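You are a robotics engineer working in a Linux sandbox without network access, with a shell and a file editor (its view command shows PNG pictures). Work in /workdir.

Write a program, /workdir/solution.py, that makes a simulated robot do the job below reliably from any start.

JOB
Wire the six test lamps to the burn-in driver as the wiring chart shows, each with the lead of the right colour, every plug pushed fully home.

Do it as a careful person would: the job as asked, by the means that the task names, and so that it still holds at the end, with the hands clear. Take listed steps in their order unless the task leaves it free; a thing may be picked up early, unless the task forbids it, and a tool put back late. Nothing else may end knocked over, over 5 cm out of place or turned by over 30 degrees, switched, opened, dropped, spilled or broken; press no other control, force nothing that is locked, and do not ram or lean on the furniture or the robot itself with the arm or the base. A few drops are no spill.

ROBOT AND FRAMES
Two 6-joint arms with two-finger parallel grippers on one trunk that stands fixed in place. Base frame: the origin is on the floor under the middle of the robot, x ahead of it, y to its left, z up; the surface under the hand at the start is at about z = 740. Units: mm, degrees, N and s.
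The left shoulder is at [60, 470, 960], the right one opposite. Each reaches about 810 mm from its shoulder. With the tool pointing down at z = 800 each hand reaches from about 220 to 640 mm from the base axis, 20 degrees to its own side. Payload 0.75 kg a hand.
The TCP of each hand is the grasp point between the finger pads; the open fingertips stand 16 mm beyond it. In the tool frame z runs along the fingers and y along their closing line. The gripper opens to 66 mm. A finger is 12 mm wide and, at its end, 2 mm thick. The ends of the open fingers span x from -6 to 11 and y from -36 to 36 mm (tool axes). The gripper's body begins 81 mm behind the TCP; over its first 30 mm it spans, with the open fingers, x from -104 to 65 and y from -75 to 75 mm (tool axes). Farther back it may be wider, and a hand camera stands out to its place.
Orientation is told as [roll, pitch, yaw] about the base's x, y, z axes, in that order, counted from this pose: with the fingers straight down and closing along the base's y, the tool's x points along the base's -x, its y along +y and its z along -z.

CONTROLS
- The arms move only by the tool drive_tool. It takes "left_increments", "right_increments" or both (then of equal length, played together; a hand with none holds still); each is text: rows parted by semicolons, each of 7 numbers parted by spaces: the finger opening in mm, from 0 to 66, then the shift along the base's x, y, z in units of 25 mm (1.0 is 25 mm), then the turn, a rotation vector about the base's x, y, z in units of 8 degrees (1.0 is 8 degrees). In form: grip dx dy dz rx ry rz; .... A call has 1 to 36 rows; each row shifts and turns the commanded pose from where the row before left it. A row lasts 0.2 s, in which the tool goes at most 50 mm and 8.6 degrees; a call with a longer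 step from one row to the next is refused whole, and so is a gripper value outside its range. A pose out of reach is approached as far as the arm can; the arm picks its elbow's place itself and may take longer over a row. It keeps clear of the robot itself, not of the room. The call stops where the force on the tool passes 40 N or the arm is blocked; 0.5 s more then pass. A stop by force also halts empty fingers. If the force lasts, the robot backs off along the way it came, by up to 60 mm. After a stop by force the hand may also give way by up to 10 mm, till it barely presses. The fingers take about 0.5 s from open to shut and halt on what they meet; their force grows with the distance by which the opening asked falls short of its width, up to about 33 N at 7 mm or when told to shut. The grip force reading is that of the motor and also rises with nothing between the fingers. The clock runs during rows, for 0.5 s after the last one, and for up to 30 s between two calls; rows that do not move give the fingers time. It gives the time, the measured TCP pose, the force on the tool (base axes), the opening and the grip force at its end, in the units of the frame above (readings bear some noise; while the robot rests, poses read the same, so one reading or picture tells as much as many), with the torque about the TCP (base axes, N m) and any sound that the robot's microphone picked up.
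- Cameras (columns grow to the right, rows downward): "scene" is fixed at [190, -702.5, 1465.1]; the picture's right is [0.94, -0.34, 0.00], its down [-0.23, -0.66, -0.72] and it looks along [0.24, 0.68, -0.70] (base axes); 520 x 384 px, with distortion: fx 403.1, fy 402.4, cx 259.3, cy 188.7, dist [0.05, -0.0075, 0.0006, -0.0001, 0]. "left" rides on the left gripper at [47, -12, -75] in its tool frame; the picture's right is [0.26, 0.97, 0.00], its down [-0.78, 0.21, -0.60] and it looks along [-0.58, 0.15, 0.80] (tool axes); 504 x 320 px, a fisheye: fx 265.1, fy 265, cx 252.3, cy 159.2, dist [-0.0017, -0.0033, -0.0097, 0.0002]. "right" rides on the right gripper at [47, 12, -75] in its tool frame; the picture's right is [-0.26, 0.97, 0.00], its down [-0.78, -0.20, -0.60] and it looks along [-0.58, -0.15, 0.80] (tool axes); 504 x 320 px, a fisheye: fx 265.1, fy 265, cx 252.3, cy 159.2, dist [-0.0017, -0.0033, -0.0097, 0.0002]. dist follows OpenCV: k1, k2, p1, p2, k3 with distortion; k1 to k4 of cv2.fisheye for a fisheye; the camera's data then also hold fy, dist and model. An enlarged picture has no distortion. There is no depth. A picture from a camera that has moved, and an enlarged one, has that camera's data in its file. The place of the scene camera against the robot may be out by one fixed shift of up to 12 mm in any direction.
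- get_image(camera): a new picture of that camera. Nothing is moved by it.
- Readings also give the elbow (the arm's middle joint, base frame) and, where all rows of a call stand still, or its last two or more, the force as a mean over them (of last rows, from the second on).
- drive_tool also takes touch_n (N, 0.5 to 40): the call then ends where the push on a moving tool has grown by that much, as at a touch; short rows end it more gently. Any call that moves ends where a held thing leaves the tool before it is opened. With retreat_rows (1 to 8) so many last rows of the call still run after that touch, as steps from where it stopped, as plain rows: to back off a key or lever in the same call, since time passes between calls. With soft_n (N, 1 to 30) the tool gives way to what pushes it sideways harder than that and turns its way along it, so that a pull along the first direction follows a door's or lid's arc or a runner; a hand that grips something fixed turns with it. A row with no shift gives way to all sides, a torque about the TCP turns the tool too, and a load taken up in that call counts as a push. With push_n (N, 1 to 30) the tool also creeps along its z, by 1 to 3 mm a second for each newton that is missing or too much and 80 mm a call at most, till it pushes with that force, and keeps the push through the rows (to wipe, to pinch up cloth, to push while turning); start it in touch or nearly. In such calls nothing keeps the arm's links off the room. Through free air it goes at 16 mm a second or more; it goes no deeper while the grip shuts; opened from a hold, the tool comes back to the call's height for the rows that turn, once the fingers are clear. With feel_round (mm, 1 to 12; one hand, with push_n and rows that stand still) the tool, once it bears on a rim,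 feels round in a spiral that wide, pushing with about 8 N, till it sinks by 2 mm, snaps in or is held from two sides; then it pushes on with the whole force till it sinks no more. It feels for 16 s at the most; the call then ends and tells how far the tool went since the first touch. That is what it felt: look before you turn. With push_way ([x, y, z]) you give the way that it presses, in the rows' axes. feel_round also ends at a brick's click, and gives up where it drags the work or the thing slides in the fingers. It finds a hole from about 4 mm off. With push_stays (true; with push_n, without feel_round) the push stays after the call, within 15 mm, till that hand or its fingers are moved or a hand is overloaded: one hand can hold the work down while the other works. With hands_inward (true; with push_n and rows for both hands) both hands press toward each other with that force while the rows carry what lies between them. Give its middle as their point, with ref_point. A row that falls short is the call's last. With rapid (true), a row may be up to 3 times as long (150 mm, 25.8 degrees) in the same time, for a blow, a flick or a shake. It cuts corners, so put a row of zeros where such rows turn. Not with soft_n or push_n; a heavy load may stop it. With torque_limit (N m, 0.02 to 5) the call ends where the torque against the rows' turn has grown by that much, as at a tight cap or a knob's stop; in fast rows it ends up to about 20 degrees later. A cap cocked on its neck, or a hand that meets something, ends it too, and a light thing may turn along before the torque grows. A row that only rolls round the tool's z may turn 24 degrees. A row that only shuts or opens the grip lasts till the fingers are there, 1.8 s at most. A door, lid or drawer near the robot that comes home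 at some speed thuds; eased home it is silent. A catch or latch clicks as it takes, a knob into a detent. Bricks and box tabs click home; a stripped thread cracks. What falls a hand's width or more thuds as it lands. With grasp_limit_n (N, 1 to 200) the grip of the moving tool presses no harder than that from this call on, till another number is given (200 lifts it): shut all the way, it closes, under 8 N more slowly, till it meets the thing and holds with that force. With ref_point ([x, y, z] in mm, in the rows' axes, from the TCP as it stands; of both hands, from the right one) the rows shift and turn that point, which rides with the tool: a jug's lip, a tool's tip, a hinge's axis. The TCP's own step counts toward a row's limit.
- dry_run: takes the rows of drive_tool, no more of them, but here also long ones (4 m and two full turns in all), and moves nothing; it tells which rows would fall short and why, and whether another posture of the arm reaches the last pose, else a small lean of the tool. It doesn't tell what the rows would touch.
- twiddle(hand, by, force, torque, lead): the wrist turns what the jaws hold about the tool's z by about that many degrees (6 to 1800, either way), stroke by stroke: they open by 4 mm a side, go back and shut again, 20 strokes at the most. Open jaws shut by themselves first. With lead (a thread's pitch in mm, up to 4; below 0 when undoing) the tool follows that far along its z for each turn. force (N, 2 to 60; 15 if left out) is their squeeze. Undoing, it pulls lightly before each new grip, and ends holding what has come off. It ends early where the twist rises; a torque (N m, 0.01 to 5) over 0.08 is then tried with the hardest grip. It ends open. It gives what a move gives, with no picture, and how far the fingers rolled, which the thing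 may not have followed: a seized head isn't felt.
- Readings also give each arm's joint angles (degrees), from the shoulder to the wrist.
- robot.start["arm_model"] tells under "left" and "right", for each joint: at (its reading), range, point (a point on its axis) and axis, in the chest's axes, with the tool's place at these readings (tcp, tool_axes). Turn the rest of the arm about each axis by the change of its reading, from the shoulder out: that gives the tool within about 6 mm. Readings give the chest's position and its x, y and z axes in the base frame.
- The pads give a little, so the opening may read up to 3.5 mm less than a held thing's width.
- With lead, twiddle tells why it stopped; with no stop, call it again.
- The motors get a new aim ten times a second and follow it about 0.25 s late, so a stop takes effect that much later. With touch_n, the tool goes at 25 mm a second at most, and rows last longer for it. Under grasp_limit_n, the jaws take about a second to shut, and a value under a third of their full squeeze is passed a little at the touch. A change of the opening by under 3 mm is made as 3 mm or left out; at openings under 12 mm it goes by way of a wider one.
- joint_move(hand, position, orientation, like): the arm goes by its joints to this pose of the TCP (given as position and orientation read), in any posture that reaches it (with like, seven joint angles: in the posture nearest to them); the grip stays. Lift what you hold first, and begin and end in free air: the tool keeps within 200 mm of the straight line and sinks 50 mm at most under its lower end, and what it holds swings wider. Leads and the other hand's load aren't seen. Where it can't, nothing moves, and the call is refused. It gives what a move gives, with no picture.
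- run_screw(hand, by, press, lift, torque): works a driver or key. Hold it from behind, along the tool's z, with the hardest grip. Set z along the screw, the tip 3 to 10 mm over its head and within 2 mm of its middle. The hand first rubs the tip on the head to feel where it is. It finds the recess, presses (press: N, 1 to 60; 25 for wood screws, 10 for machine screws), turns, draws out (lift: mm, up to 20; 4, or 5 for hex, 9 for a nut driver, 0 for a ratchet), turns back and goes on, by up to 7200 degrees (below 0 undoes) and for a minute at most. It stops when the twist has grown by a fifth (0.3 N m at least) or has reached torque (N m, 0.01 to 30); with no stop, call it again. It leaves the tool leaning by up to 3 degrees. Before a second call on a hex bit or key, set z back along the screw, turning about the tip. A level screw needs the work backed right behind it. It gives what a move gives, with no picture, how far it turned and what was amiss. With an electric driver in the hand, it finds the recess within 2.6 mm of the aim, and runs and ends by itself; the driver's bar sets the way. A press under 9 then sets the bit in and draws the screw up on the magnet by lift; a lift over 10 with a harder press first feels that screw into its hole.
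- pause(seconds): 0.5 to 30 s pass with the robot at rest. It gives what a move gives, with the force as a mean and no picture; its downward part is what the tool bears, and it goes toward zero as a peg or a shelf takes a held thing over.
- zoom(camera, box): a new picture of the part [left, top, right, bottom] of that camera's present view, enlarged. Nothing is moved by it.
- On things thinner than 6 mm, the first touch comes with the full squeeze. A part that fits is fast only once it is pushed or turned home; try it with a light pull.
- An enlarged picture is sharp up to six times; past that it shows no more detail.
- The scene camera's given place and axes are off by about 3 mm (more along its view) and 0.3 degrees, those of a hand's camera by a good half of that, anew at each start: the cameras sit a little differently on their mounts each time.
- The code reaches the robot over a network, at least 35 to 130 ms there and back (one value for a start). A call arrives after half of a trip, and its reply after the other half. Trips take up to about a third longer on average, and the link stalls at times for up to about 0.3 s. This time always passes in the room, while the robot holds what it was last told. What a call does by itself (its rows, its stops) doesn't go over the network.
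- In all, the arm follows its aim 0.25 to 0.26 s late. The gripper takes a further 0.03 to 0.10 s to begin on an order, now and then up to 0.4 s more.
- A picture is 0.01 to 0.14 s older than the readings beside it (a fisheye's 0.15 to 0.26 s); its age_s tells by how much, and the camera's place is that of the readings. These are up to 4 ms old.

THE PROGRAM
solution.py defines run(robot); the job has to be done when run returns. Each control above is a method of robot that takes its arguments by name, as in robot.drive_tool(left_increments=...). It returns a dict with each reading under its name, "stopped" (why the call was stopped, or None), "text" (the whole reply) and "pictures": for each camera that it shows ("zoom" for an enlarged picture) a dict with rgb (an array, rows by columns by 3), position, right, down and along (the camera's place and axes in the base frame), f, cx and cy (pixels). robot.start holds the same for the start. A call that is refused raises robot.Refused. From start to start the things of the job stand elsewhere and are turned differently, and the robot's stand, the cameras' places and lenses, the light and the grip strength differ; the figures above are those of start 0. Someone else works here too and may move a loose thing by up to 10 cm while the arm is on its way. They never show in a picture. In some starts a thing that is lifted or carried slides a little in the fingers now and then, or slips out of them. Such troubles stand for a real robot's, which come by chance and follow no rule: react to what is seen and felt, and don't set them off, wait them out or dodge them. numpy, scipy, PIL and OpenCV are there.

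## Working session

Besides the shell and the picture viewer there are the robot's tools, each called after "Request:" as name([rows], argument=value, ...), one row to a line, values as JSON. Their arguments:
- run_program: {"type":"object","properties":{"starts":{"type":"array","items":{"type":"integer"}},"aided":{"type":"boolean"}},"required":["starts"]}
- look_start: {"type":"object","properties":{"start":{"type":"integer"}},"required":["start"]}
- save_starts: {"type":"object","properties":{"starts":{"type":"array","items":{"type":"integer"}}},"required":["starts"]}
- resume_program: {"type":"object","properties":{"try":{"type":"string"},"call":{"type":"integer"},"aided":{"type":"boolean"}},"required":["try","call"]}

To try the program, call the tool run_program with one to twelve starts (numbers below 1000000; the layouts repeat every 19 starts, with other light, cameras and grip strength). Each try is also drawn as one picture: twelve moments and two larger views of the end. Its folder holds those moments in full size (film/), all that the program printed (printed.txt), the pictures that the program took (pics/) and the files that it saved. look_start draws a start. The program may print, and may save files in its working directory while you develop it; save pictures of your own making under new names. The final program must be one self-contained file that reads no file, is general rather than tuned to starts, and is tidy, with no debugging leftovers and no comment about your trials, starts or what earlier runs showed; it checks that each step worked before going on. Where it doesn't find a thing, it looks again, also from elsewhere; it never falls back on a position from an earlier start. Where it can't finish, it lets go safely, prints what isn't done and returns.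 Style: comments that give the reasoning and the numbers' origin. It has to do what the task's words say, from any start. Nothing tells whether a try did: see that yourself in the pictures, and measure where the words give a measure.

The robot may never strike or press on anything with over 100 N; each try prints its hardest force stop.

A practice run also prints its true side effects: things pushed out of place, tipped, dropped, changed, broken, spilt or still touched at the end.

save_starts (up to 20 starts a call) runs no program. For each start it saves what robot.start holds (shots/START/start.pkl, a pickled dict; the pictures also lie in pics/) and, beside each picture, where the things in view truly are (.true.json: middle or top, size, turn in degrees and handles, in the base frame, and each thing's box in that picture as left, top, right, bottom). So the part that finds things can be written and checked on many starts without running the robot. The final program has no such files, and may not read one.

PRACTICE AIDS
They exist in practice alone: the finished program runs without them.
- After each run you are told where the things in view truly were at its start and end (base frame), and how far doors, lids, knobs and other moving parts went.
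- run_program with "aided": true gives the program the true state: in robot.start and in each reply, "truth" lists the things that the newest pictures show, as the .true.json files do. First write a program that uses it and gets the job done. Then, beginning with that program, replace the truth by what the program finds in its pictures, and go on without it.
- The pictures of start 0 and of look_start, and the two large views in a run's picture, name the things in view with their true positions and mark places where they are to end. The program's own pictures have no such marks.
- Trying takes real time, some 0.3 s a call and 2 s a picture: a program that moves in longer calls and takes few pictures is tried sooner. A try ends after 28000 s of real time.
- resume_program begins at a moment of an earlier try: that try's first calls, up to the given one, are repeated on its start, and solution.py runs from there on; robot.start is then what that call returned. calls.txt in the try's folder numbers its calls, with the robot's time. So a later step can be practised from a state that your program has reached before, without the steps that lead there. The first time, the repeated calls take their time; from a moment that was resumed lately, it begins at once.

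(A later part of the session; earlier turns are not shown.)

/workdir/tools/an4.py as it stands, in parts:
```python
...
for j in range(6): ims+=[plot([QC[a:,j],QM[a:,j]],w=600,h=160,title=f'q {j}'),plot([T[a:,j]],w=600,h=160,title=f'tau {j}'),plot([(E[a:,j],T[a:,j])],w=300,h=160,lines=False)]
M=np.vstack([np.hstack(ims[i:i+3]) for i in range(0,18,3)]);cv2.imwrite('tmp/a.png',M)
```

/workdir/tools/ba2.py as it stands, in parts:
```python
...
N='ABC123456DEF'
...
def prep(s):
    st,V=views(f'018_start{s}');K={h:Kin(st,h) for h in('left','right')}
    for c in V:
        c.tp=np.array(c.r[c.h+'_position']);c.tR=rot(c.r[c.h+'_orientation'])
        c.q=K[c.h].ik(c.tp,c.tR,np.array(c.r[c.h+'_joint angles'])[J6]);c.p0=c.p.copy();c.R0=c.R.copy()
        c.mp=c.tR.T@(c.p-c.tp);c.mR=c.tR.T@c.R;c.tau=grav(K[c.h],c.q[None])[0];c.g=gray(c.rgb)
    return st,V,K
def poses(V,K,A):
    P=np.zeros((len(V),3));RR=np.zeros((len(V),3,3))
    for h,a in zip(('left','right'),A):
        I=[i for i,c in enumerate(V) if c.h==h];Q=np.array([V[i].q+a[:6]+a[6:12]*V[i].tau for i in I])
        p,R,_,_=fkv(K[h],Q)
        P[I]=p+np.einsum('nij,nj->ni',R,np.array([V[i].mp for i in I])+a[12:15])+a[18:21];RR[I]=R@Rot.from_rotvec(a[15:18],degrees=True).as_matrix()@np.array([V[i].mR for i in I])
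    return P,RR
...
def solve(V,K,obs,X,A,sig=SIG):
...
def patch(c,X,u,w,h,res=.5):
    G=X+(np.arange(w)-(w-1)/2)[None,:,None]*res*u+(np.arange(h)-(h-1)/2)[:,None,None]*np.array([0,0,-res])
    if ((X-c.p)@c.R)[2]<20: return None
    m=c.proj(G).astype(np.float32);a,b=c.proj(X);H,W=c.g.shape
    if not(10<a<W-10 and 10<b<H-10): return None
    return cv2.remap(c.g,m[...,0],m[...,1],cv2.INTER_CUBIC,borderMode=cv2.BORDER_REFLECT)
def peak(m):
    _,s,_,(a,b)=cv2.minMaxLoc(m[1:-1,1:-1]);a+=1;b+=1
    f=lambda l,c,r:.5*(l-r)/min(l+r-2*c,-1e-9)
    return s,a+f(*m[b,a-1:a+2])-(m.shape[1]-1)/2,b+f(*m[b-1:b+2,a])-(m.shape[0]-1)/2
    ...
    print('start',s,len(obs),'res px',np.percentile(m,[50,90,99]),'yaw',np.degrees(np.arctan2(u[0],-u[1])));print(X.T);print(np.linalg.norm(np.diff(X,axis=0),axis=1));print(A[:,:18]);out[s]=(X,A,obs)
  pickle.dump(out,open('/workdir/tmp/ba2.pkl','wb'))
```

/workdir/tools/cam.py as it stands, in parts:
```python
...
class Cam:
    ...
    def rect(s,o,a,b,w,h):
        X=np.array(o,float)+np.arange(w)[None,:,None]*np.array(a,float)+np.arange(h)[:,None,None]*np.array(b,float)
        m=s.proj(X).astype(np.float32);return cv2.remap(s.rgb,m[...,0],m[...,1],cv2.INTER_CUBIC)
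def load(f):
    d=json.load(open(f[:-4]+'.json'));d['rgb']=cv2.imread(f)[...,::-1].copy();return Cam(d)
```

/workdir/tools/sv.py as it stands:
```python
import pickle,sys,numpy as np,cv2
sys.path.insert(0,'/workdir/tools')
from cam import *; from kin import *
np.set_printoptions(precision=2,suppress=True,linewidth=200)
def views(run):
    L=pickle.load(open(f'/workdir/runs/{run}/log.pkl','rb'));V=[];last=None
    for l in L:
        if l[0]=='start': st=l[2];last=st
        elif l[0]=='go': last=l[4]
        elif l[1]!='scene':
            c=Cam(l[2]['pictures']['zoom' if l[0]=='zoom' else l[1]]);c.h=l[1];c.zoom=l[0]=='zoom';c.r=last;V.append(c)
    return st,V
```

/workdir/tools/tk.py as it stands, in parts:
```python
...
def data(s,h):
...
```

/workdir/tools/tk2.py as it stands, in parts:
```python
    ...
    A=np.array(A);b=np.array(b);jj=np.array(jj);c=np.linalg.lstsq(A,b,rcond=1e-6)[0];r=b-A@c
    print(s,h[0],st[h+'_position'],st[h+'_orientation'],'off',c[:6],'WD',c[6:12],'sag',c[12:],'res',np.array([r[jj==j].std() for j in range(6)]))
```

```bash
cd /workdir; cat > tools/tk3.py <<'E'
import sys; sys.path.insert(0,'/workdir/tools')
from tk import *
np.set_printoptions(precision=3)
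for s in (1,4):
  st,V,K=prep(s)
  for h in K:
    W=[c for c in V if c.h==h and not c.zoom];mp=np.array([c.mp for c in W]);r=Rot.from_matrix([c.mR for c in W]);m=r.mean()
    print(h,mp.mean(0),mp.std(0),(r*m.inv()).as_rotvec(degrees=True).std(0), np.std([c.q-np.array(c.r[h+'_joint angles'])[J6] for c in W],axis=0))
for s,h in [(s,'right') for s in (1,4,8)]:
    st,(Q,E,S,T)=data(s,h);K=Kin(st,h);A=[];b=[];JJ=[]
    for q,e,sd,t in zip(Q,E,S,T):
        if not sd[:3].all(): continue
        J=K.fk(q,True)[2]*np.r_[[np.pi/180]*3,1,1,1][:,None]
        A.append(np.c_[-np.eye(6),J*sd,(J*t)[:,1:5]]);b.append(J@e);JJ.append(J)
    A=np.vstack(A);b=np.hstack(b);c=np.linalg.lstsq(A,b,rcond=1e-6)[0];r=(b-A@c).reshape(-1,6)
    print(s,len(r),'off',c[:6],'WD',c[6:12],'sag',c[12:],'res',r.std(0))
    rq=np.array([np.linalg.solve(J,x) for J,x in zip(JJ,r)]);print(rq.std(0))
E
python3 tools/tk3.py
```

```text
left [ 46.105 -13.158 -75.951] [0.239 0.121 0.301] [0.071 0.033 0.05 ] [0.032 0.258 0.518 0.094 0.25  0.148]
right [ 47.106  11.631 -75.843] [0.174 0.181 0.159] [0.04  0.03  0.036] [0.041 0.036 0.055 0.054 0.06  0.082]
left [ 46.222 -13.119 -75.868] [0.175 0.167 0.162] [0.031 0.044 0.026] [0.04  0.041 0.067 0.062 0.053 0.07 ]
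right [ 47.073  11.636 -75.814] [0.178 0.165 0.098] [0.027 0.036 0.036] [0.034 0.046 0.06  0.073 0.053 0.07 ]
1 19 off [ 0.652 -0.021  7.959  0.741 -0.999  0.112] WD [ 0.136  1.271  0.53  -0.032  0.341  0.123] sag [-0.12  -0.063 -1.034  0.006] res [0.569 0.576 1.055 0.246 0.213 0.299]
[0.14  0.17  0.2   0.411 0.254 0.524]
4 18 off [-0.72   0.458  8.398  0.923 -0.607  0.252] WD [0.181 1.159 0.576 0.16  0.294 0.141] sag [-0.122 -0.032 -0.003 -0.821] res [0.588 0.462 1.19  0.201 0.268 0.154]
[0.14  0.188 0.204 0.412 0.25  0.39 ]
8 23 off [-0.448 -0.221  7.388  1.03  -0.675  0.22 ] WD [0.124 1.074 0.427 0.052 0.104 0.18 ] sag [-0.118 -0.063 -0.605 -1.245] res [0.441 0.477 1.231 0.203 0.252 0.237]
[0.125 0.195 0.218 0.469 0.292 0.516]
```

```bash
cd /workdir; cat > tools/ba3.py <<'E'
import sys; sys.path.insert(0,'/workdir/tools')
from ba2 import *
B=pickle.load(open('/workdir/tmp/ba2.pkl','rb'));acc={n:[] for n in N}
for s,(X,A,obs) in B.items():
    st,V,K=prep(s);P,R=poses(V,K,A)
    for c,p,r in zip(V,P,R): c.p=p;c.R=r
    u=X[8]-X[3];u[2]=0;u/=np.linalg.norm(u)
    for i,k,uv in obs:
        c=V[i];d=X[k]-c.p;D=np.linalg.norm(d);res=c.K[0,0]/D*d[0]/D
        if res<1.15: continue
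        n=np.cross(u,[0,0,1]);x=c.hit(uv,n,n@X[k])[0]
        g=patch(c,x-[0,0,10],u,121,241,.25)
        if g is None: continue
        a=g[25:135,25:95];acc[N[k]].append((g-a.mean())/a.std())
M={n:np.median(acc[n],axis=0) for n in N};print({n:len(acc[n]) for n in N})
pickle.dump(M,open('/workdir/tmp/avg.pkl','wb'))
cv2.imwrite('tmp/a.png',np.vstack([np.hstack([cv2.normalize(M[n],None,0,255,cv2.NORM_MINMAX) for n in N]),np.hstack([cv2.normalize(M[n][140:210],None,0,255,cv2.NORM_MINMAX) for n in N])]).astype(np.uint8))
E
python3 tools/ba3.py
```

```text
{'A': 12, 'B': 24, 'C': 30, '1': 44, '2': 45, '3': 41, '4': 34, '5': 31, '6': 28, 'D': 29, 'E': 27, 'F': 6}
```

View /workdir/tmp/a.png

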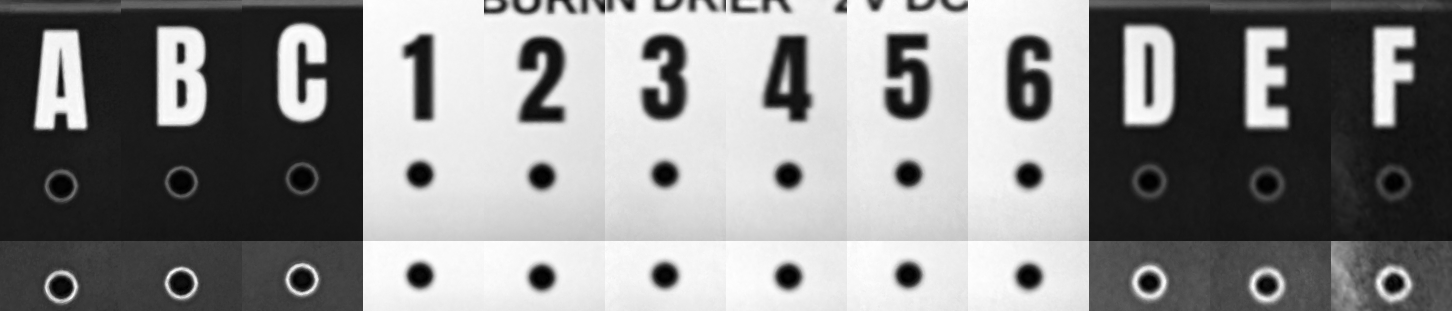

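```bash
cd /workdir; cat >> tools/ba2.py <<'E'
def calibrated(s):
    X,A,obs=pickle.load(open('/workdir/tmp/ba2.pkl','rb'))[s];st,V,K=prep(s);P,R=poses(V,K,A);dz=809-X[3:9,2].mean()
    for c,p,r in zip(V,P,R): c.p=p+[0,0,dz];c.R=r
    return st,V,X+[0,0,dz]
E
python3 - <<'E'
import sys; sys.path.insert(0,'tools')
from ba2 import *
o=[]
for s in (0,1,4,8,13,16):
    st,V,X=calibrated(s);y=X[3:9,1].mean();t=np.radians(25)
    b=-np.array([np.sin(t),0,np.cos(t)])
    o.append(np.vstack([V[i].rect(np.array([X[5,0]+130,y+160,800])-b*300,[0,-1.2,0],b*1.2,267,260) for i in(0,35,1)]))
cv2.imwrite('tmp/a.png',np.hstack(o)[...,::-1])
E
```

```text
(no output)
```

View /workdir/tmp/a.png

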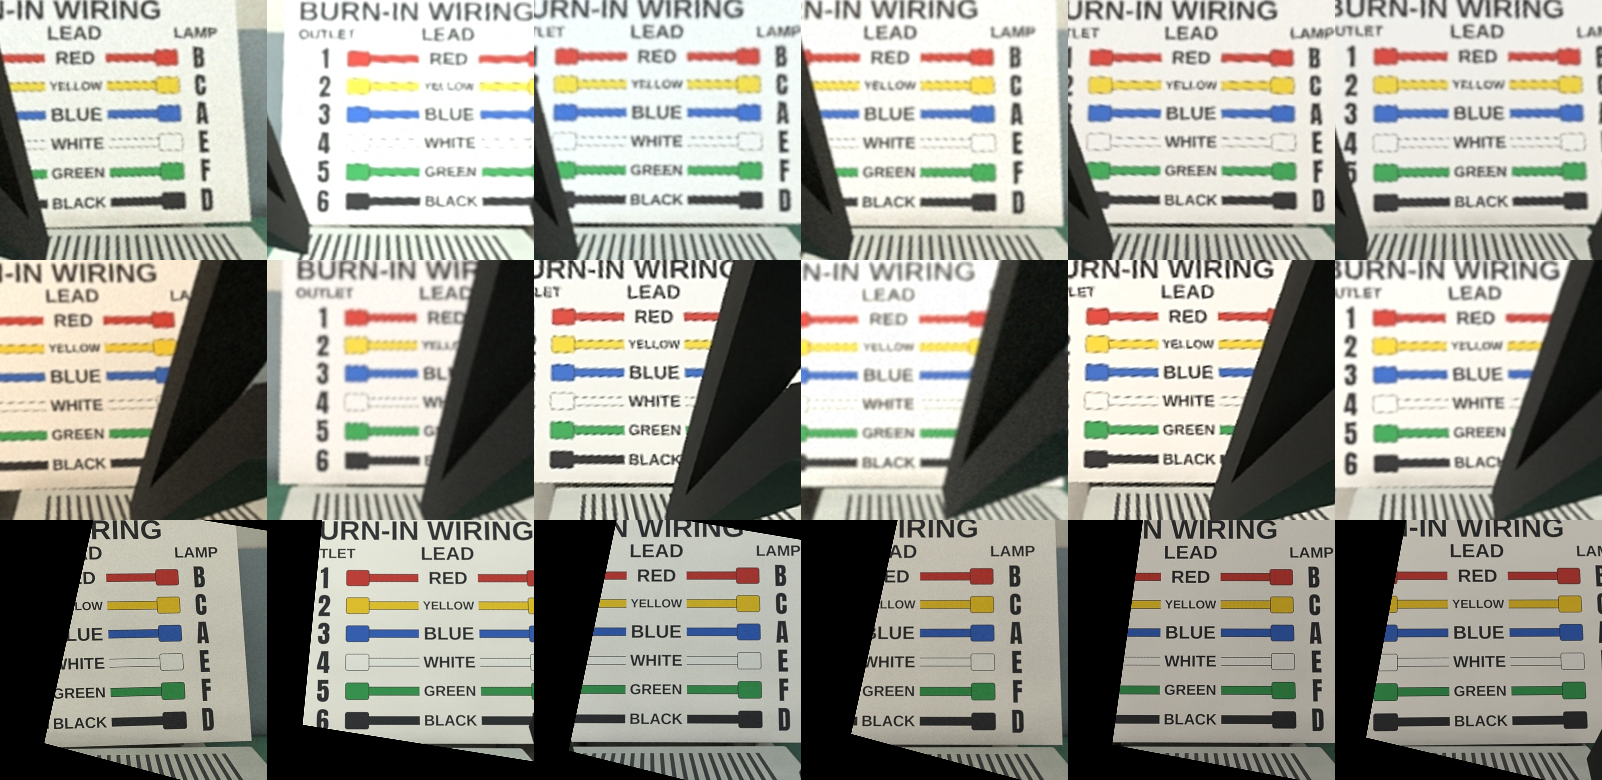

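```bash
cd /workdir; cat > tools/col.py <<'E'
import sys,json; sys.path.insert(0,'/workdir/tools')
from sv import *
D={};tiles={}
for s in range(19):
  for h in('left','right'):
    c=load(f'shots/{s}/pics/000_{h}.png');T=json.load(open(f'shots/{s}/pics/000_{h}.true.json'));T=T['things'] if isinstance(T,dict) else T
    g=c.rect([480,c.p[1]+150,747],[0,-2,0],[-2,0,0],150,70).reshape(-1,3).astype(float);g=g[g[:,1]>np.percentile(g[:,1],70)*.6];mat=np.median(g,axis=0)
    D.setdefault('mat',[]).append(mat)
    for t in T:
        if 'plug' in t['name'] and 'box' in t:
            l,u,r,b=t['box']
            if u<3 or l<3 or r>500 or (r-l)*(b-u)<150: continue
            p=c.rgb[u:b,l:r].astype(float);p=cv2.blur(p,(3,3)).reshape(-1,3);f=np.log((p+8)/(mat+8));d=np.linalg.norm(f-f.mean(1,keepdims=True)*.8,axis=1)
            f=np.median(f[d>np.percentile(d,70)],axis=0);D.setdefault(t['name'],[]).append([f[0]-f[1],f[2]-f[1],f[1]])
for k,v in D.items(): print(k,len(v),np.percentile(v,[5,50,95],axis=0).T.ravel())
E
python3 tools/col.py
```

```text
mat 38 [ 89.   100.   115.15 130.   145.   161.3  109.85 123.   141.  ]
red plug 72 [ 1.01  1.23  1.32  0.01  0.03  0.05 -0.72 -0.62 -0.56]
yellow plug 59 [ 0.34  0.45  0.5  -1.03 -0.84 -0.57  0.08  0.29  0.35]
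blue plug 61 [-0.17 -0.13 -0.09  0.61  0.64  0.68 -0.36 -0.28 -0.23]
green plug 62 [-0.52 -0.45 -0.4  -0.42 -0.39 -0.35 -0.12  0.05  0.11]
white plug 27 [0.27 0.31 0.35 0.08 0.11 0.14 0.3  0.41 0.48]
```

```bash
cd /workdir; mkdir -p src; python3 - <<'E'
import sys; sys.path.insert(0,'tools')
from ba2 import *
M=pickle.load(open('tmp/avg.pkl','rb'));art={}
y,x=np.mgrid[-24:25,-24:25];r=np.hypot(x,y)*.25
for n in N:
    t=np.clip((r-3.1)*2+.5,0,1) if n.isdigit() else np.exp(-((r-3.6)/.5)**2)-.3*(r<3.1)
    g=M[n].astype(np.float32);s,a,b=peak(cv2.matchTemplate(g[140:221,20:101],t.astype(np.float32),cv2.TM_CCOEFF_NORMED));u,v=60+a,180+b
    p=cv2.getRectSubPix(g,(66,108),(u,v-26*4));p=-p if n.isdigit() else p
    lo,hi=np.median(p[:,[0,1,-2,-1]]),np.percentile(p,93);p=np.clip(((p-lo)/(hi-lo)-.5)*3+.5,0,1)
    q=cv2.resize(p,(11,18),interpolation=cv2.INTER_AREA);k=np.rint(q*4).astype(int);art[n]=[''.join('.-+*#'[i] for i in row) for row in k]
    cy=lambda a,c:((a.sum(1)@np.arange(len(a)))/a.sum()-(len(a)-1)/2)*c
    print(n,round(s,2),round(u,1),round(v,1),'quant err',round(cy(p,.25)-cy(k,1.5),2),round(cy(p.T,.25)-cy(k.T,1.5),2))
txt=''
for grp in('123456','ABCDEF'):
    txt+='"%s": """\n'%grp+'\n'.join('        '+' '.join(art[n][i] for n in grp) for i in range(18))+'""",\n    '
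open('tmp/art.txt','w').write(txt);print(txt)
E
```

```text
A 0.94 60.8 185.5 quant err -0.0 0.02
B 0.96 59.9 181.7 quant err 0.01 0.01
C 0.95 59.6 178.1 quant err -0.06 0.02
1 0.96 56.6 174.1 quant err -0.14 0.03
2 0.96 57.5 176.1 quant err -0.09 -0.03
3 0.96 59.5 174.0 quant err 0.01 -0.02
4 0.96 62.1 175.2 quant err 0.02 -0.02
5 0.96 61.2 173.6 quant err -0.06 -0.08
6 0.96 60.7 175.1 quant err -0.0 -0.02
D 0.85 60.1 180.9 quant err -0.06 0.04
E 0.83 56.6 183.6 quant err -0.09 -0.05
F 0.79 62.2 182.3 quant err -0.02 -0.06
"123456": """
        ........... ........... ........... ........... ........... ...........
        ........... ........... ........... ........... ........... ...........
        ........... ........... ........... ........... ........... ...........
        .....*#+... ...+*#*+... ...+##*+... ....*###-.. ..######+.. ...+*##+...
        ...+###+... ..+#####+.. ..*#####+.. ...-####+.. ..######+.. ..+#####*..
        ..-####+... ..###*###.. ..###*##*.. ...+####+.. ..##*+++-.. ..*##+###..
        ..-*###+... .-##*.*##-. .-##+.###.. ...*####+.. ..##+...... ..##*.*##..
        ....+##*... .-##*.*##-. ..--..###.. ..-##*##+.. ..###*#+... ..##*..--..
        ....+##*... ..++-.###.. ....-###+.. ..+##+##+.. ..######+.. .-##*-+-...
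        ....+##*... .....+##*.. ....-###-.. ..*#*-##+.. ..##*+##*.. .-######+..
        ....+##*... .....###-.. ....-###*.. ..##--##+.. ..--..###.. .-#######..
        ....+##*... ....*##+... ......###.. .-##--##+.. ......###.. .-##*-###-.
        ....+##*... ...+##*.... .-##+.###.. .+##+*##*.. .-##+.###.. .-##*.*##-.
        ....+##*... ..-##*..... .-##+.###.. .+#######-. .+##+.###.. .-##*.*##-.
        ....+##*... ..*##*---.. .-##*+##*.. .+#######-. .-##*+##*.. ..###+###..
        ....+##*... ..#######-. ..######+.. .....+##+.. ..######+.. ..*#####*..
        ....+##*... .-#######-. ..-####*... .....-##+.. ..-####*... ...*###*...
        .....--.... ..-------.. ....--..... ......--... ....--..... .....-.....""",
    "ABCDEF": """
        ..-+++++... .-+++++-... ....++-.... .-+++++-... ..++++++-.. ..-++++++..
        ..+#####-.. .+######*.. ..-#####-.. .*######+.. ..######*.. ..*######..
        ..+#####+.. .+#######-. ..#######.. .*#######-. ..######*.. ..*######..
        ..*#####+.. .+##*-###+. .-###*###+. .*###+###+. ..####**-.. ..*###**+..
        ..*##*##*.. .+##*.###+. .+##*.*##+. .*##*.###+. ..###+..... ..*##*.....
        ..###*##*.. .+##*.###+. .+##*.*##+. .*##*.###+. ..###+..... ..*##*.....
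        ..###+##*.. .+###+###-. .+##*.*##+. .*##*.###+. ..###*--... ..*###**+..
        ..###-###.. .+######+.. .+##*...... .*##*.###+. ..######+.. ..*#####*..
        .-###.###.. .+######*.. .+##*...... .*##*.###+. ..######+.. ..*#####*..
        .-###.###.. .+##*-###+. .+##*.---.. .*##*.###+. ..######+.. ..*##*++-..
        .-##*.###-. .+##*.*##+. .+##*.*##+. .*##*.###+. ..###+..... ..*##*.....
        .+###+###-. .+##*.*##*. .+##*.*##+. .*##*.###+. ..###+..... ..*##*.....
        .+#######+. .+##*.*##+. .+##*.*##+. .*##*.*##+. ..###+..... ..*##*.....
        .*#######+. .+##*-###+. .+###-###+. .*##*-###+. ..###*++-.. ..*##*.....
        .*##+-*##+. .+#######-. .-#######-. .*#######-. ..#######.. ..*##*.....
        .*##+.+##*. .+######*.. ..+#####*.. .*######*.. ..#######.. ..*##*.....
        .***-.-**+. .-####*+... ...-***+... .+####*+... ..*###*#*.. ..+**+.....
        ........... ........... ........... ........... ........... ...........""",
    
```

```bash
cd /workdir; cat > src/p1_base.py <<'E'
"""Wire six test lamps to the burn-in driver as the wiring chart shows.

1. Each hand looks along the row of sockets. The labels over the holes give the sockets'
   places and, in the same fit, how far each arm truly is from its readings.
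2. The chart is read: which outlet and which lamp belong to each colour.
3. Plug by plug: find it, take it by its sides, measure how it lies in the fingers, set its
   pin into the hole, and push while twisting a little until it is heard to snap home.

Units are mm, degrees and N. Places are in the base frame unless said otherwise.
"""
import itertools

import cv2
import numpy as np
from scipy.optimize import least_squares, linear_sum_assignment
from scipy.spatial.transform import Rotation

X, Y, Z = np.eye(3)
TOOL_DOWN = np.diag([-1.0, 1.0, -1.0])  # the tool's axes at orientation [0, 0, 0]
TABLE = 740.0                           # from the task
FINGERTIP = 16.0                        # beyond the TCP, from the task

# Sizes of the parts, measured in enlarged pictures.
SOCKET_HEIGHT = 45.0    # the holes over the table
LABEL_HEIGHT = 26.0     # the middle of a label's drawing below, over its hole
GLYPH_CELL = 1.5        # one character of that drawing, on the lamps and the driver
GLYPH_ROWS = {
    @ART@}


def parse_glyphs():
    """The drawings as ink shares from 0 to 1, with a blank column on each side."""
    glyphs = {}
    for names, text in GLYPH_ROWS.items():
        for name, rows in zip(names, zip(*(line.split() for line in text.strip().splitlines()))):
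            glyphs[name] = np.float32([[".-+*#".index(c) / 4 for c in f".{row}."] for row in rows])
    return glyphs


GLYPHS = parse_glyphs()
OUTLETS, LAMPS = GLYPH_ROWS


class Setback(Exception):
    """A step did not work; the caller may try it another way."""


# ---------------------------------------------------------------- geometry and pictures

def unit(v):
    return v / np.linalg.norm(v, axis=-1, keepdims=True)


def turn(vector):
    """Rotation matrix of a rotation vector in degrees."""
    return Rotation.from_rotvec(vector, degrees=True).as_matrix()


def turn_between(before, after):
    return Rotation.from_matrix(after @ before.T).as_rotvec(degrees=True)


def hand_axes(pitch=0.0, roll=0.0, heading=0.0):
    """Tool axes: fingers swung forward by pitch, then rolled about the heading."""
    return turn(heading * Z) @ turn(roll * X) @ turn(-pitch * Y) @ TOOL_DOWN


def wrap(angle):
    return (angle + 180.0) % 360.0 - 180.0


def peak(scores):
    """Best score, and its place (column, row) from the map's middle, between pixels."""
    _, best, _, (u, v) = cv2.minMaxLoc(scores[1:-1, 1:-1])
    lines = scores[v + 1, u:u + 3], scores[v:v + 3, u + 1]
    fine = [0.5 * (a - c) / min(a + c - 2 * b, -1e-6) for a, b, c in lines]
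    return best, np.array([u, v]) + np.clip(fine, -1, 1) + 1.5 - np.array(scores.shape[::-1]) / 2


def correlate(image, template):
    """Normalised correlation; a faint chequer keeps blank areas from matching."""
    chequer = (np.indices(image.shape).sum(axis=0) % 2 * 6).astype(np.float32)
    return cv2.matchTemplate(image + chequer, template, cv2.TM_CCOEFF_NORMED)


class Picture:
    """A hand camera's picture, with the camera's true place as far as it is known."""

    def __init__(self, arm, data):
        self.arm, self.joints = arm, arm.read_joints
        self.rgb = np.asarray(data["rgb"], np.float32)
        self.grey = self.rgb.mean(axis=2)
        self.focal = np.array([data["f"], data.get("fy", data["f"])])
        self.centre = np.array([data["cx"], data["cy"]])
        self.fisheye = data["dist"] if data.get("model") == "fisheye" else None
        axes = Rotation.from_matrix(np.array([data[k] for k in ("right", "down", "along")]).T)
        tcp, tool = arm.forward(self.joints)
        self.mount = (np.array(data["position"]) - tcp) @ tool
        self.mount_axes = tool.T @ axes.as_matrix()
        self.place()

    def place(self):
        self.position, self.axes = self.arm.camera_pose(
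            self.joints, self.mount, self.mount_axes, self.arm.errors)

    def project(self, points):
        local = (points - self.position) @ self.axes
        side, depth = local[..., :2], local[..., 2:]
        if self.fisheye is None:
            return side / np.maximum(depth, 1.0) * self.focal + self.centre
        radius = np.linalg.norm(side, axis=-1, keepdims=True) + 1e-9
        angle = np.arctan2(radius, depth)
        bent = angle * np.polyval([*self.fisheye[3::-1], 1.0], np.minimum(angle, 1.2) ** 2)
        return side / radius * bent * self.focal + self.centre

    def shows(self, points, margin=0):
        pixels = self.project(points)
        size = np.array(self.grey.shape[::-1])
        return np.all((pixels >= margin) & (pixels <= size - 1 - margin), axis=-1)

    def sample(self, image, points):
        """What the image (rgb, grey or a mask of the same size) shows at a grid of points."""
        pixels = self.project(points).astype(np.float32)
        return cv2.remap(image, pixels, None, cv2.INTER_LINEAR, borderMode=cv2.BORDER_REPLICATE)


def plane_grid(middle, right, down, columns, rows):
    """Points of a plane round its middle; right and down are the steps of one pixel."""
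    u = np.arange(columns) - (columns - 1) / 2
    v = np.arange(rows) - (rows - 1) / 2
    return middle + u[None, :, None] * right + v[:, None, None] * down


E
cat > src/p2_arm.py <<'E'
# ---------------------------------------------------------------- the arms

class Arm:
    """One arm, steered joint by joint, because sag, friction and reading errors sit there."""

    JOINTS = [0, 1, 3, 4, 5, 6]  # the third of the seven readings is no joint
    # Measured on the arms, shoulder to wrist: how far a moving joint trails its command
    # (degrees), how far weight pulls it down (degrees per N m), its stiffness (N m per degree).
    LAG = np.array([0.15, 1.12, 0.47, 0.1, 0.26, 0.1])
    SAG = np.array([0.0, 0.12, 0.06, 0.0, 0.0, 0.0])
    STIFFNESS = np.array([2.8, 2.4, 7.0, 1.0, 1.4, 0.5])
    # Likely size of what the readings miss: six joint zeros, the give of two wrist joints
    # (degrees per N m), the camera's shift (mm) and turn (degrees) on its mount.
    ERROR_SIZES = np.array([0.6] * 3 + [2.5] * 3 + [0.2] * 2 + [1.2] * 3 + [0.2] * 3)

    def __init__(self, robot, hand):
        self.robot, self.hand = robot, hand
        self.side = 1.0 if hand == "left" else -1.0
        model = robot.start["arm_model"][hand]
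        chest, chest_axes = (np.array(robot.start[f"chest {k}"]) for k in ("position", "axes"))
        self.zero = np.array(model["at"])[self.JOINTS]
        self.limits = np.array(model["range"])[self.JOINTS].T
        self.pivots = chest + np.array(model["point"])[self.JOINTS] @ chest_axes
        self.hinges = unit(np.array(model["axis"])[self.JOINTS] @ chest_axes)
        self.zero_tcp = chest + np.array(model["tcp"]) @ chest_axes
        self.zero_axes = Rotation.from_matrix((model["tool_axes"] @ chest_axes).T).as_matrix()
        self.errors = np.zeros(len(self.ERROR_SIZES))
        self.lag = np.array([-self.LAG, self.LAG])  # going backward and forward; refined in use
        self.going = np.ones(6, int)                # the way each joint last went, as that row
        self.grip = 66.0
        self.note(robot.start)
        self.command = self.forward(self.read_joints)
        self.lens = Picture(self, robot.start["pictures"][hand])

    def chain(self, joints):
        """TCP, tool axes, and each joint's axis and pivot; joints may be a stack."""
        steps = turn(((joints - self.zero)[..., None] * self.hinges).reshape(-1, 3))
        steps = np.moveaxis(steps.reshape(*joints.shape, 3, 3), -3, 0)
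        axes, shift = np.broadcast_to(np.eye(3), steps[0].shape), 0.0
        hinges, pivots = [], []
        for hinge, pivot, step in zip(self.hinges, self.pivots, steps):
            hinges.append(axes @ hinge)
            pivots.append(axes @ pivot + shift)
            axes = axes @ step
            shift = pivots[-1] - axes @ pivot
        tcp = axes @ self.zero_tcp + shift
        return tcp, axes @ self.zero_axes, np.array(hinges), np.array(pivots)

    def forward(self, joints):
        return self.chain(joints)[:2]

    def inverse(self, position, axes, near):
        """The joints nearest to near that give this pose, or None if it is out of reach."""
        joints, lever = np.array(near, float), 200.0  # a turn counts as the hand's length does
        for _ in range(40):
            tcp, tool, hinges, pivots = self.chain(joints)
            miss = np.r_[position - tcp, lever * np.radians(turn_between(tool, axes))]
            if np.abs(miss).max() < 0.005:
                return joints
            effect = np.c_[np.cross(hinges, tcp - pivots), lever * hinges]
            step = np.degrees(np.linalg.solve(effect @ effect.T + 0.01 * np.eye(6), effect @ miss))
            joints += step * min(1.0, 20.0 / np.abs(step).max())
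        return None

    def weight(self, joints):
        """Each joint's torque (N m) from upper arm, forearm and hand as rough point masses."""
        tcp, tool, hinges, pivots = self.chain(joints)
        masses = ((2, (pivots[1] + pivots[2]) / 2, 1.5), (3, (pivots[2] + pivots[4]) / 2, 1.5),
                  (6, tcp - 100 * tool[..., 2], 1.0))
        torque = np.zeros(hinges.shape[:-1])
        for count, place, kg in masses:
            moment = np.cross(place - pivots[:count], -0.00981 * kg * Z)
            torque[:count] += np.sum(hinges[:count] * moment, axis=-1)
        return torque.T

    def misreading(self, joints, errors):
        """True joint angles less the read ones."""
        return errors[:6] + np.r_[0, 0, 0, errors[6:8], 0] * self.weight(joints)

    def camera_pose(self, joints, mount, mount_axes, errors):
        tcp, tool = self.forward(joints + self.misreading(joints, errors))
        position = tcp + np.einsum("...ij,...j->...i", tool, mount + errors[8:11])
        return position, tool @ turn(errors[11:]) @ mount_axes

    @property
    def joints(self):
        return self.read_joints + self.misreading(self.read_joints, self.errors)

    @property
    def pose(self):
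        return self.forward(self.joints)

    def note(self, reply):
        """Take in a reply. The pose is told more finely than the joints, so it refines them."""
        position, orientation, angles, self.opening = (
            reply[f"{self.hand}_{key}"]
            for key in ("position", "orientation", "joint angles", "gripper_width"))
        axes = Rotation.from_euler("xyz", orientation, degrees=True).as_matrix() @ TOOL_DOWN
        rough = np.array(angles, float)[self.JOINTS]
        fine = self.inverse(np.array(position), axes, rough)
        self.read_joints = rough if fine is None or np.abs(fine - rough).max() > 5 else fine
        self.snapped = "snap" in str(reply.get("heard", ""))

    def strain(self, position, axes):
        """How awkward a pose is: 0 is easy, over 1 is to be avoided, inf is out of reach.

        Near full stretch (606 mm, shoulder to wrist) the joints' friction reads as 30 N and
        more and trips the force stop; with a straight wrist the forearm spins round.
        """
        toward = position - self.pivots[0]
        swing = -self.side * np.degrees(np.arctan2(toward[1], toward[0]))
        joints = self.inverse(position, axes, [swing, 35, 90, 0, 50, swing])
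        if joints is None or np.any((joints < self.limits[0] + 5) | (joints > self.limits[1] - 5)):
            return np.inf
        pivots = self.chain(joints)[3]
        stretch = np.linalg.norm(pivots[4] - pivots[1])
        terms = (stretch - 440) / 110, (40 - joints[4]) / 26, (abs(joints[3]) - 50) / 50
        return float(np.sum(np.maximum(terms, 0.0) ** 4))

    def aim(self, joints, torque=0.0):
        """The pose to command so that the arm comes to these true joints and gives that torque."""
        read = joints - self.misreading(joints, self.errors)
        lead = self.lag[self.going, range(6)] - self.SAG * self.weight(joints)
        return self.forward(read + lead + torque / self.STIFFNESS)

    def head(self, change):
        """Note which way the joints are about to go; one that hardly moves stays as it was."""
        self.going = np.where(np.abs(change) > 0.02, change > 0, self.going)

    def send(self, poses, still=0, **options):
        """Command these poses row by row, then stand still for so many rows."""
        rows = []
        for position, axes in poses:
            shift, twist = position - self.command[0], turn_between(self.command[1], axes)
            parts = int(max(np.linalg.norm(shift) / 48, np.linalg.norm(twist) / 8.3)) + 1
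            rows += [np.r_[shift / 25, twist / 8] / parts] * parts
            self.command = position, axes
        rows += [np.zeros(6)] * still
        for first in range(0, len(rows), 36):
            text = ";".join(" ".join(f"{v:.5f}" for v in (self.grip, *row))
                            for row in rows[first:first + 36])
            reply = self.robot.drive_tool(**{f"{self.hand}_increments": text}, **options)
            self.note(reply)
            if reply["stopped"] or "out of reach" in reply["text"]:
                self.command = self.forward(self.read_joints)  # the robot restarts from there
                raise Setback(f"the {self.hand} arm stopped: {reply['stopped'] or 'out of reach'}")

    def move(self, *waypoints, step=35.0, still=0, free=True):
        """Go in straight lines through true poses, step mm a row, slowing at the end.

        After a move through free air, what the joints still lack refines their lag.
        """
        joints, poses = self.joints, []
        position, axes = self.forward(joints)
        for index, (goal, goal_axes) in enumerate(waypoints, 1):
            shift, twist = goal - position, turn_between(axes, goal_axes)
            rows = int(max(np.linalg.norm(shift) / step, np.linalg.norm(twist) / 6.0)) + 1
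            shares = np.arange(1.0, rows + 1) / rows
            if index == len(waypoints):
                shares = np.r_[shares[:-1], 1 - 0.25 / rows, 1.0]
            for share in shares:
                ahead = self.inverse(position + share * shift, turn(share * twist) @ axes, joints)
                if ahead is None:
                    raise Setback(f"the {self.hand} arm does not reach {np.round(goal)}")
                self.head(ahead - joints)
                joints = ahead
                poses.append(self.aim(joints))
            position, axes = goal, goal_axes
        self.send(poses, still)
        if free:
            self.lag[self.going, range(6)] += 0.35 * np.clip(joints - self.joints, -0.7, 0.7)

    def set_grip(self, opening, rows=3):
        self.grip = opening
        self.send([], rows)

    def reset(self, position, axes):
        """Go to a pose by the joints, in the usual posture; after it the command is known."""
        orientation = Rotation.from_matrix(axes @ TOOL_DOWN).as_euler("xyz", degrees=True)
        like = np.insert(self.inverse(position, axes, self.zero), 2, 0.0)
        self.note(self.robot.joint_move(hand=self.hand, position=position.tolist(),
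                                        orientation=orientation.tolist(), like=like.tolist()))
        self.command = position, axes

    @property
    def rest(self):
        """High over the table in front of its own shoulder, out of the other arm's way."""
        return np.array([350.0, 390.0 * self.side, TABLE + 220]), hand_axes()

    def look(self):
        return Picture(self, self.robot.get_image(camera=self.hand)["pictures"][self.hand])

    def zoom(self, point, radius):
        """An enlarged picture of what lies within that radius of a point."""
        self.lens.joints = self.read_joints
        self.lens.place()
        size = np.array(self.lens.grey.shape[::-1])
        half = min(self.lens.focal[0] * radius / np.linalg.norm(point - self.lens.position), 150)
        middle = np.clip(self.lens.project(point), half, size - half)
        box = [int(v) for v in (*(middle - half), *(middle + half))]
        return Picture(self, self.robot.zoom(camera=self.hand, box=box)["pictures"]["zoom"])


E
cat > src/p3_rig.py <<'E'
# ---------------------------------------------------------------- the row of sockets

def label_template(name, enlarge=1):
    """Lamp letters are light on dark, outlet numbers dark on light."""
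    ink = cv2.resize(GLYPHS[name], None, fx=enlarge, fy=enlarge, interpolation=cv2.INTER_CUBIC)
    return ink if name in LAMPS else -ink


def spot_labels(picture):
    """Labels anywhere in a picture, as {name: place}; their size tells their distance."""
    best = {}
    for distance in 120.0 * 1.07 ** np.arange(17):
        middle = np.array([picture.position[0] + distance, 0.0, Sockets.LABEL_Z])
        grid = plane_grid(middle, -GLYPH_CELL * Y, -GLYPH_CELL * Z, 720, 90)
        face = picture.sample(picture.grey, grid)
        for name, ink in GLYPHS.items():
            _, score, _, (u, v) = cv2.minMaxLoc(correlate(face, label_template(name)))
            if score > best.get(name, (0.72,))[0]:
                best[name] = score, grid[v:v + ink.shape[0], u:u + ink.shape[1]].mean(axis=(0, 1))
    rays = {name: unit(place - picture.position) for name, (_, place) in best.items()}
    # Where two glyphs claim one spot the better one stays. The labels stand in one line, so
    # the rays to them lie in one plane: take the plane that holds most.
    names = [a for a in best if not any(
        best[b][0] > best[a][0] and np.linalg.norm(rays[a] - rays[b]) < 0.03 for b in best)]
    planes = [unit(np.cross(rays[a], rays[b])) for a, b in itertools.combinations(names, 2)]
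    lines = [[name for name in names if abs(rays[name] @ plane) < 0.02] for plane in planes]
    return {name: best[name][1] for name in max(lines, key=len, default=[])}


class Sockets:
    """The holes, level and in one upright plane, fitted together with both arms' errors."""

    LABEL_Z = TABLE + SOCKET_HEIGHT + LABEL_HEIGHT

    def __init__(self, arms):
        self.arms = arms
        self.distance, self.heading = None, 0.0  # of that plane, from the base
        self.along = {}                          # each hole's place along it, to the left
        self.sightings = {}                      # picture: {name: ray in the camera's axes}

    @property
    def axes(self):
        """Columns: into the holes, to the left, up."""
        return turn(self.heading * Z)

    def hole(self, name):
        return self.axes @ [self.distance, self.along[name], TABLE + SOCKET_HEIGHT]

    def gap(self, points):
        """How far points lie in front of the sockets' plane."""
        return self.distance - points @ self.axes[:, 0]

    def discover(self, picture):
        """Search a whole picture; tells whether it showed enough labels to go by."""
        found = spot_labels(picture)
        if len(found) < 4:
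            return False
        if self.distance is None:
            self.distance = np.median([place[0] for place in found.values()])
        for name, place in found.items():
            self.along.setdefault(name, place[1])
        self.sightings[picture] = {name: unit(place - picture.position) @ picture.axes
                                   for name, place in found.items()}
        self.fit()
        return True

    def match(self, picture, reach):
        """Find each label within reach (mm) of where it is expected, at 0.5 mm a pixel."""
        inward, left, _ = self.axes.T
        self.sightings[picture] = {}
        for name in self.along:
            place = self.hole(name) + LABEL_HEIGHT * Z
            if not picture.shows(place, 15) or unit(place - picture.position) @ inward < 0.4:
                continue
            template = label_template(name, 3)
            rows, columns = np.array(template.shape) + 4 * reach
            grid = plane_grid(place, -0.5 * left, -0.5 * Z, columns, rows)
            score, (u, v) = peak(correlate(picture.sample(picture.grey, grid), template))
            if score > 0.85:
                ray = unit(place - 0.5 * (u * left + v * Z) - picture.position)
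                self.sightings[picture][name] = ray @ picture.axes

    def fit(self):
        """Least squares over all sightings; one that is over a pixel off counts less."""
        names, groups = list(self.along), []
        for index, arm in enumerate(self.arms):
            rows = [(p.joints, p.mount, p.mount_axes, names.index(name), ray)
                    for p, seen in self.sightings.items() if p.arm is arm
                    for name, ray in seen.items()]
            if rows:
                groups.append((index, *map(np.array, zip(*rows))))

        def split(values):
            end = 2 + len(names)
            return values[0], values[1], values[2:end], values[end:].reshape(len(self.arms), -1)

        def misses(values):
            distance, heading, along, errors = split(values)
            labels = (distance * X + along[:, None] * Y + self.LABEL_Z * Z) @ turn(heading * Z).T
            terms = [0.4 * (errors / Arm.ERROR_SIZES).ravel(), [heading / 20]]  # 0.4 px of noise
            for index, joints, mount, mount_axes, which, rays in groups:
                eye, axes = self.arms[index].camera_pose(joints, mount, mount_axes, errors[index])
                expected = unit(np.einsum("ni,nij->nj", labels[which] - eye, axes))
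                pixels = (expected - rays) * self.arms[index].lens.focal[0]
                terms.append((pixels / (1 + (pixels ** 2).sum(1, keepdims=True)) ** 0.3).ravel())
            return np.concatenate(terms)

        start = np.concatenate([[self.distance, self.heading], list(self.along.values()),
                                *(arm.errors for arm in self.arms)])
        self.distance, self.heading, along, errors = split(
            least_squares(misses, start, x_scale="jac", ftol=1e-4, max_nfev=40).x)
        self.along = dict(zip(names, along))
        for arm, values in zip(self.arms, errors):
            arm.errors = values
        for picture in self.sightings:
            picture.place()

    def survey(self, arm):
        """Find the labels from high up, then go along this arm's half of the row."""
        seen = False
        for y, pitch, heading in ((50, 35, 0), (160, 30, 15), (50, 20, -15), (120, 50, 0)):
            arm.move((np.array([380.0, y * arm.side, TABLE + 220]),
                      hand_axes(pitch, 0, heading * arm.side)), still=1)
            seen |= self.discover(arm.look())
            if seen and len(self.along) == len(GLYPHS):
                break
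        if not seen:
            raise Setback("the sockets were not found")
        # The wrist's errors show only if it turns, so the hand leans another way at each stop.
        leans = ((30, 25, 0), (20, 0, -15), (10, 25, 10), (25, -10, 0), (0, 10, -20),
                 (15, -15, 15), (5, 0, 0))
        far = arm.side * max(arm.side * y for y in self.along.values())
        for index, y in enumerate(np.linspace(30 * arm.side, far, len(leans))):
            pitch, roll, heading = leans[index]
            gap, height = (60, 75) if index % 2 == 0 else (100, 105)
            pose = (self.axes @ [self.distance - gap, y, TABLE + height],
                    hand_axes(pitch, -roll * arm.side, self.heading + heading * arm.side))
            if arm.strain(*pose) < 2:
                arm.move(pose, still=1)
                self.match(arm.look(), 14)
                self.fit()
        for picture in list(self.sightings):
            self.match(picture, 5)
        self.fit()
        if sum(len(seen) for p, seen in self.sightings.items() if p.arm is arm) < 10:
            raise Setback(f"the {arm.hand} camera saw too few labels")


E
cat > tools/build.py <<'E'
import glob,sys
txt=''.join(open(f).read() for f in sorted(glob.glob('/workdir/src/p[0-9]*.py'))).replace('@ART@',open('/workdir/tmp/art.txt').read().rstrip(' '))
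open('/workdir/tools/core.py','w').write(txt.rstrip()+'\n')
if 'final' in sys.argv: open('/workdir/solution.py','w').write(txt.rstrip()+'\n')
E
cat > tools/rec.py <<'E'
import pickle,numpy as np,time
np.set_printoptions(precision=2,suppress=True,linewidth=200)
class Rec:
    """robot proxy that records calls"""
    def __init__(s,r): s._r=r;s.start=r.start;s.Refused=r.Refused;s.log=[('start',{},r.start)]
    def __getattr__(s,n):
        def f(**k):
            x=getattr(s._r,n)(**k);s.log.append((n,k,x));return x
        return f
    def dump(s): pickle.dump(s.log,open('log.pkl','wb'))
class Replay:
    class Refused(Exception): pass
    def __init__(s,run): s.log=pickle.load(open(f'/workdir/runs/{run}/log.pkl','rb'));s.start=s.log[0][2];s.i=0
    def __getattr__(s,n):
        def f(**k):
            s.i+=1;m,_,x=s.log[s.i];assert m==n,(s.i,m,n);return x
        return f
def save(obj,arms,tag):
    r=arms[0].robot
    for a in arms:a.robot=None
    pickle.dump(obj,open(f'state_{tag}.pkl','wb'))
    for a in arms:a.robot=r
    print('SAVED',tag,'call',len(r.log)-1)
E
python3 tools/build.py
cat > solution.py <<'E'
import sys; sys.path.insert(0,'/workdir/tools')
from core import *
from rec import *
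def run(robot):
    R=Rec(robot)
    try:
        arms=[Arm(R,h) for h in('left','right')];S=Sockets(arms)
        mv=Arm.move
        def move(s,*w,**k):
            mv(s,*w,**k);print(s.hand[0],'err',s.pose[0]-w[-1][0],turn_between(w[-1][1],s.pose[1]))
        Arm.move=move
        for a in arms: a.reset(*a.rest);print(R.log[-1][2]['text'][-200:],a.pose[0]-a.rest[0],R.log[-1][2]['time_s'])
        for a in arms:
            t=time.process_time();S.survey(a);a.move(a.rest);print('cpu',time.process_time()-t)
        save((arms,S),arms,'s')
        print([''.join(v) for v in S.sightings.values()])
        print(S.distance,S.heading,np.diff(sorted(S.along.values())));[print(a.errors,a.lag.ravel()) for a in arms]
        print('res',np.percentile([265*np.linalg.norm(unit((S.hole(n)+26*Z-p.position)@p.axes)-r) for p,v in S.sightings.items() for n,r in v.items()],[50,90,100]),R.log[-1][2]['time_s'])
    finally: R.dump()
E
```

```text
(no output)
```

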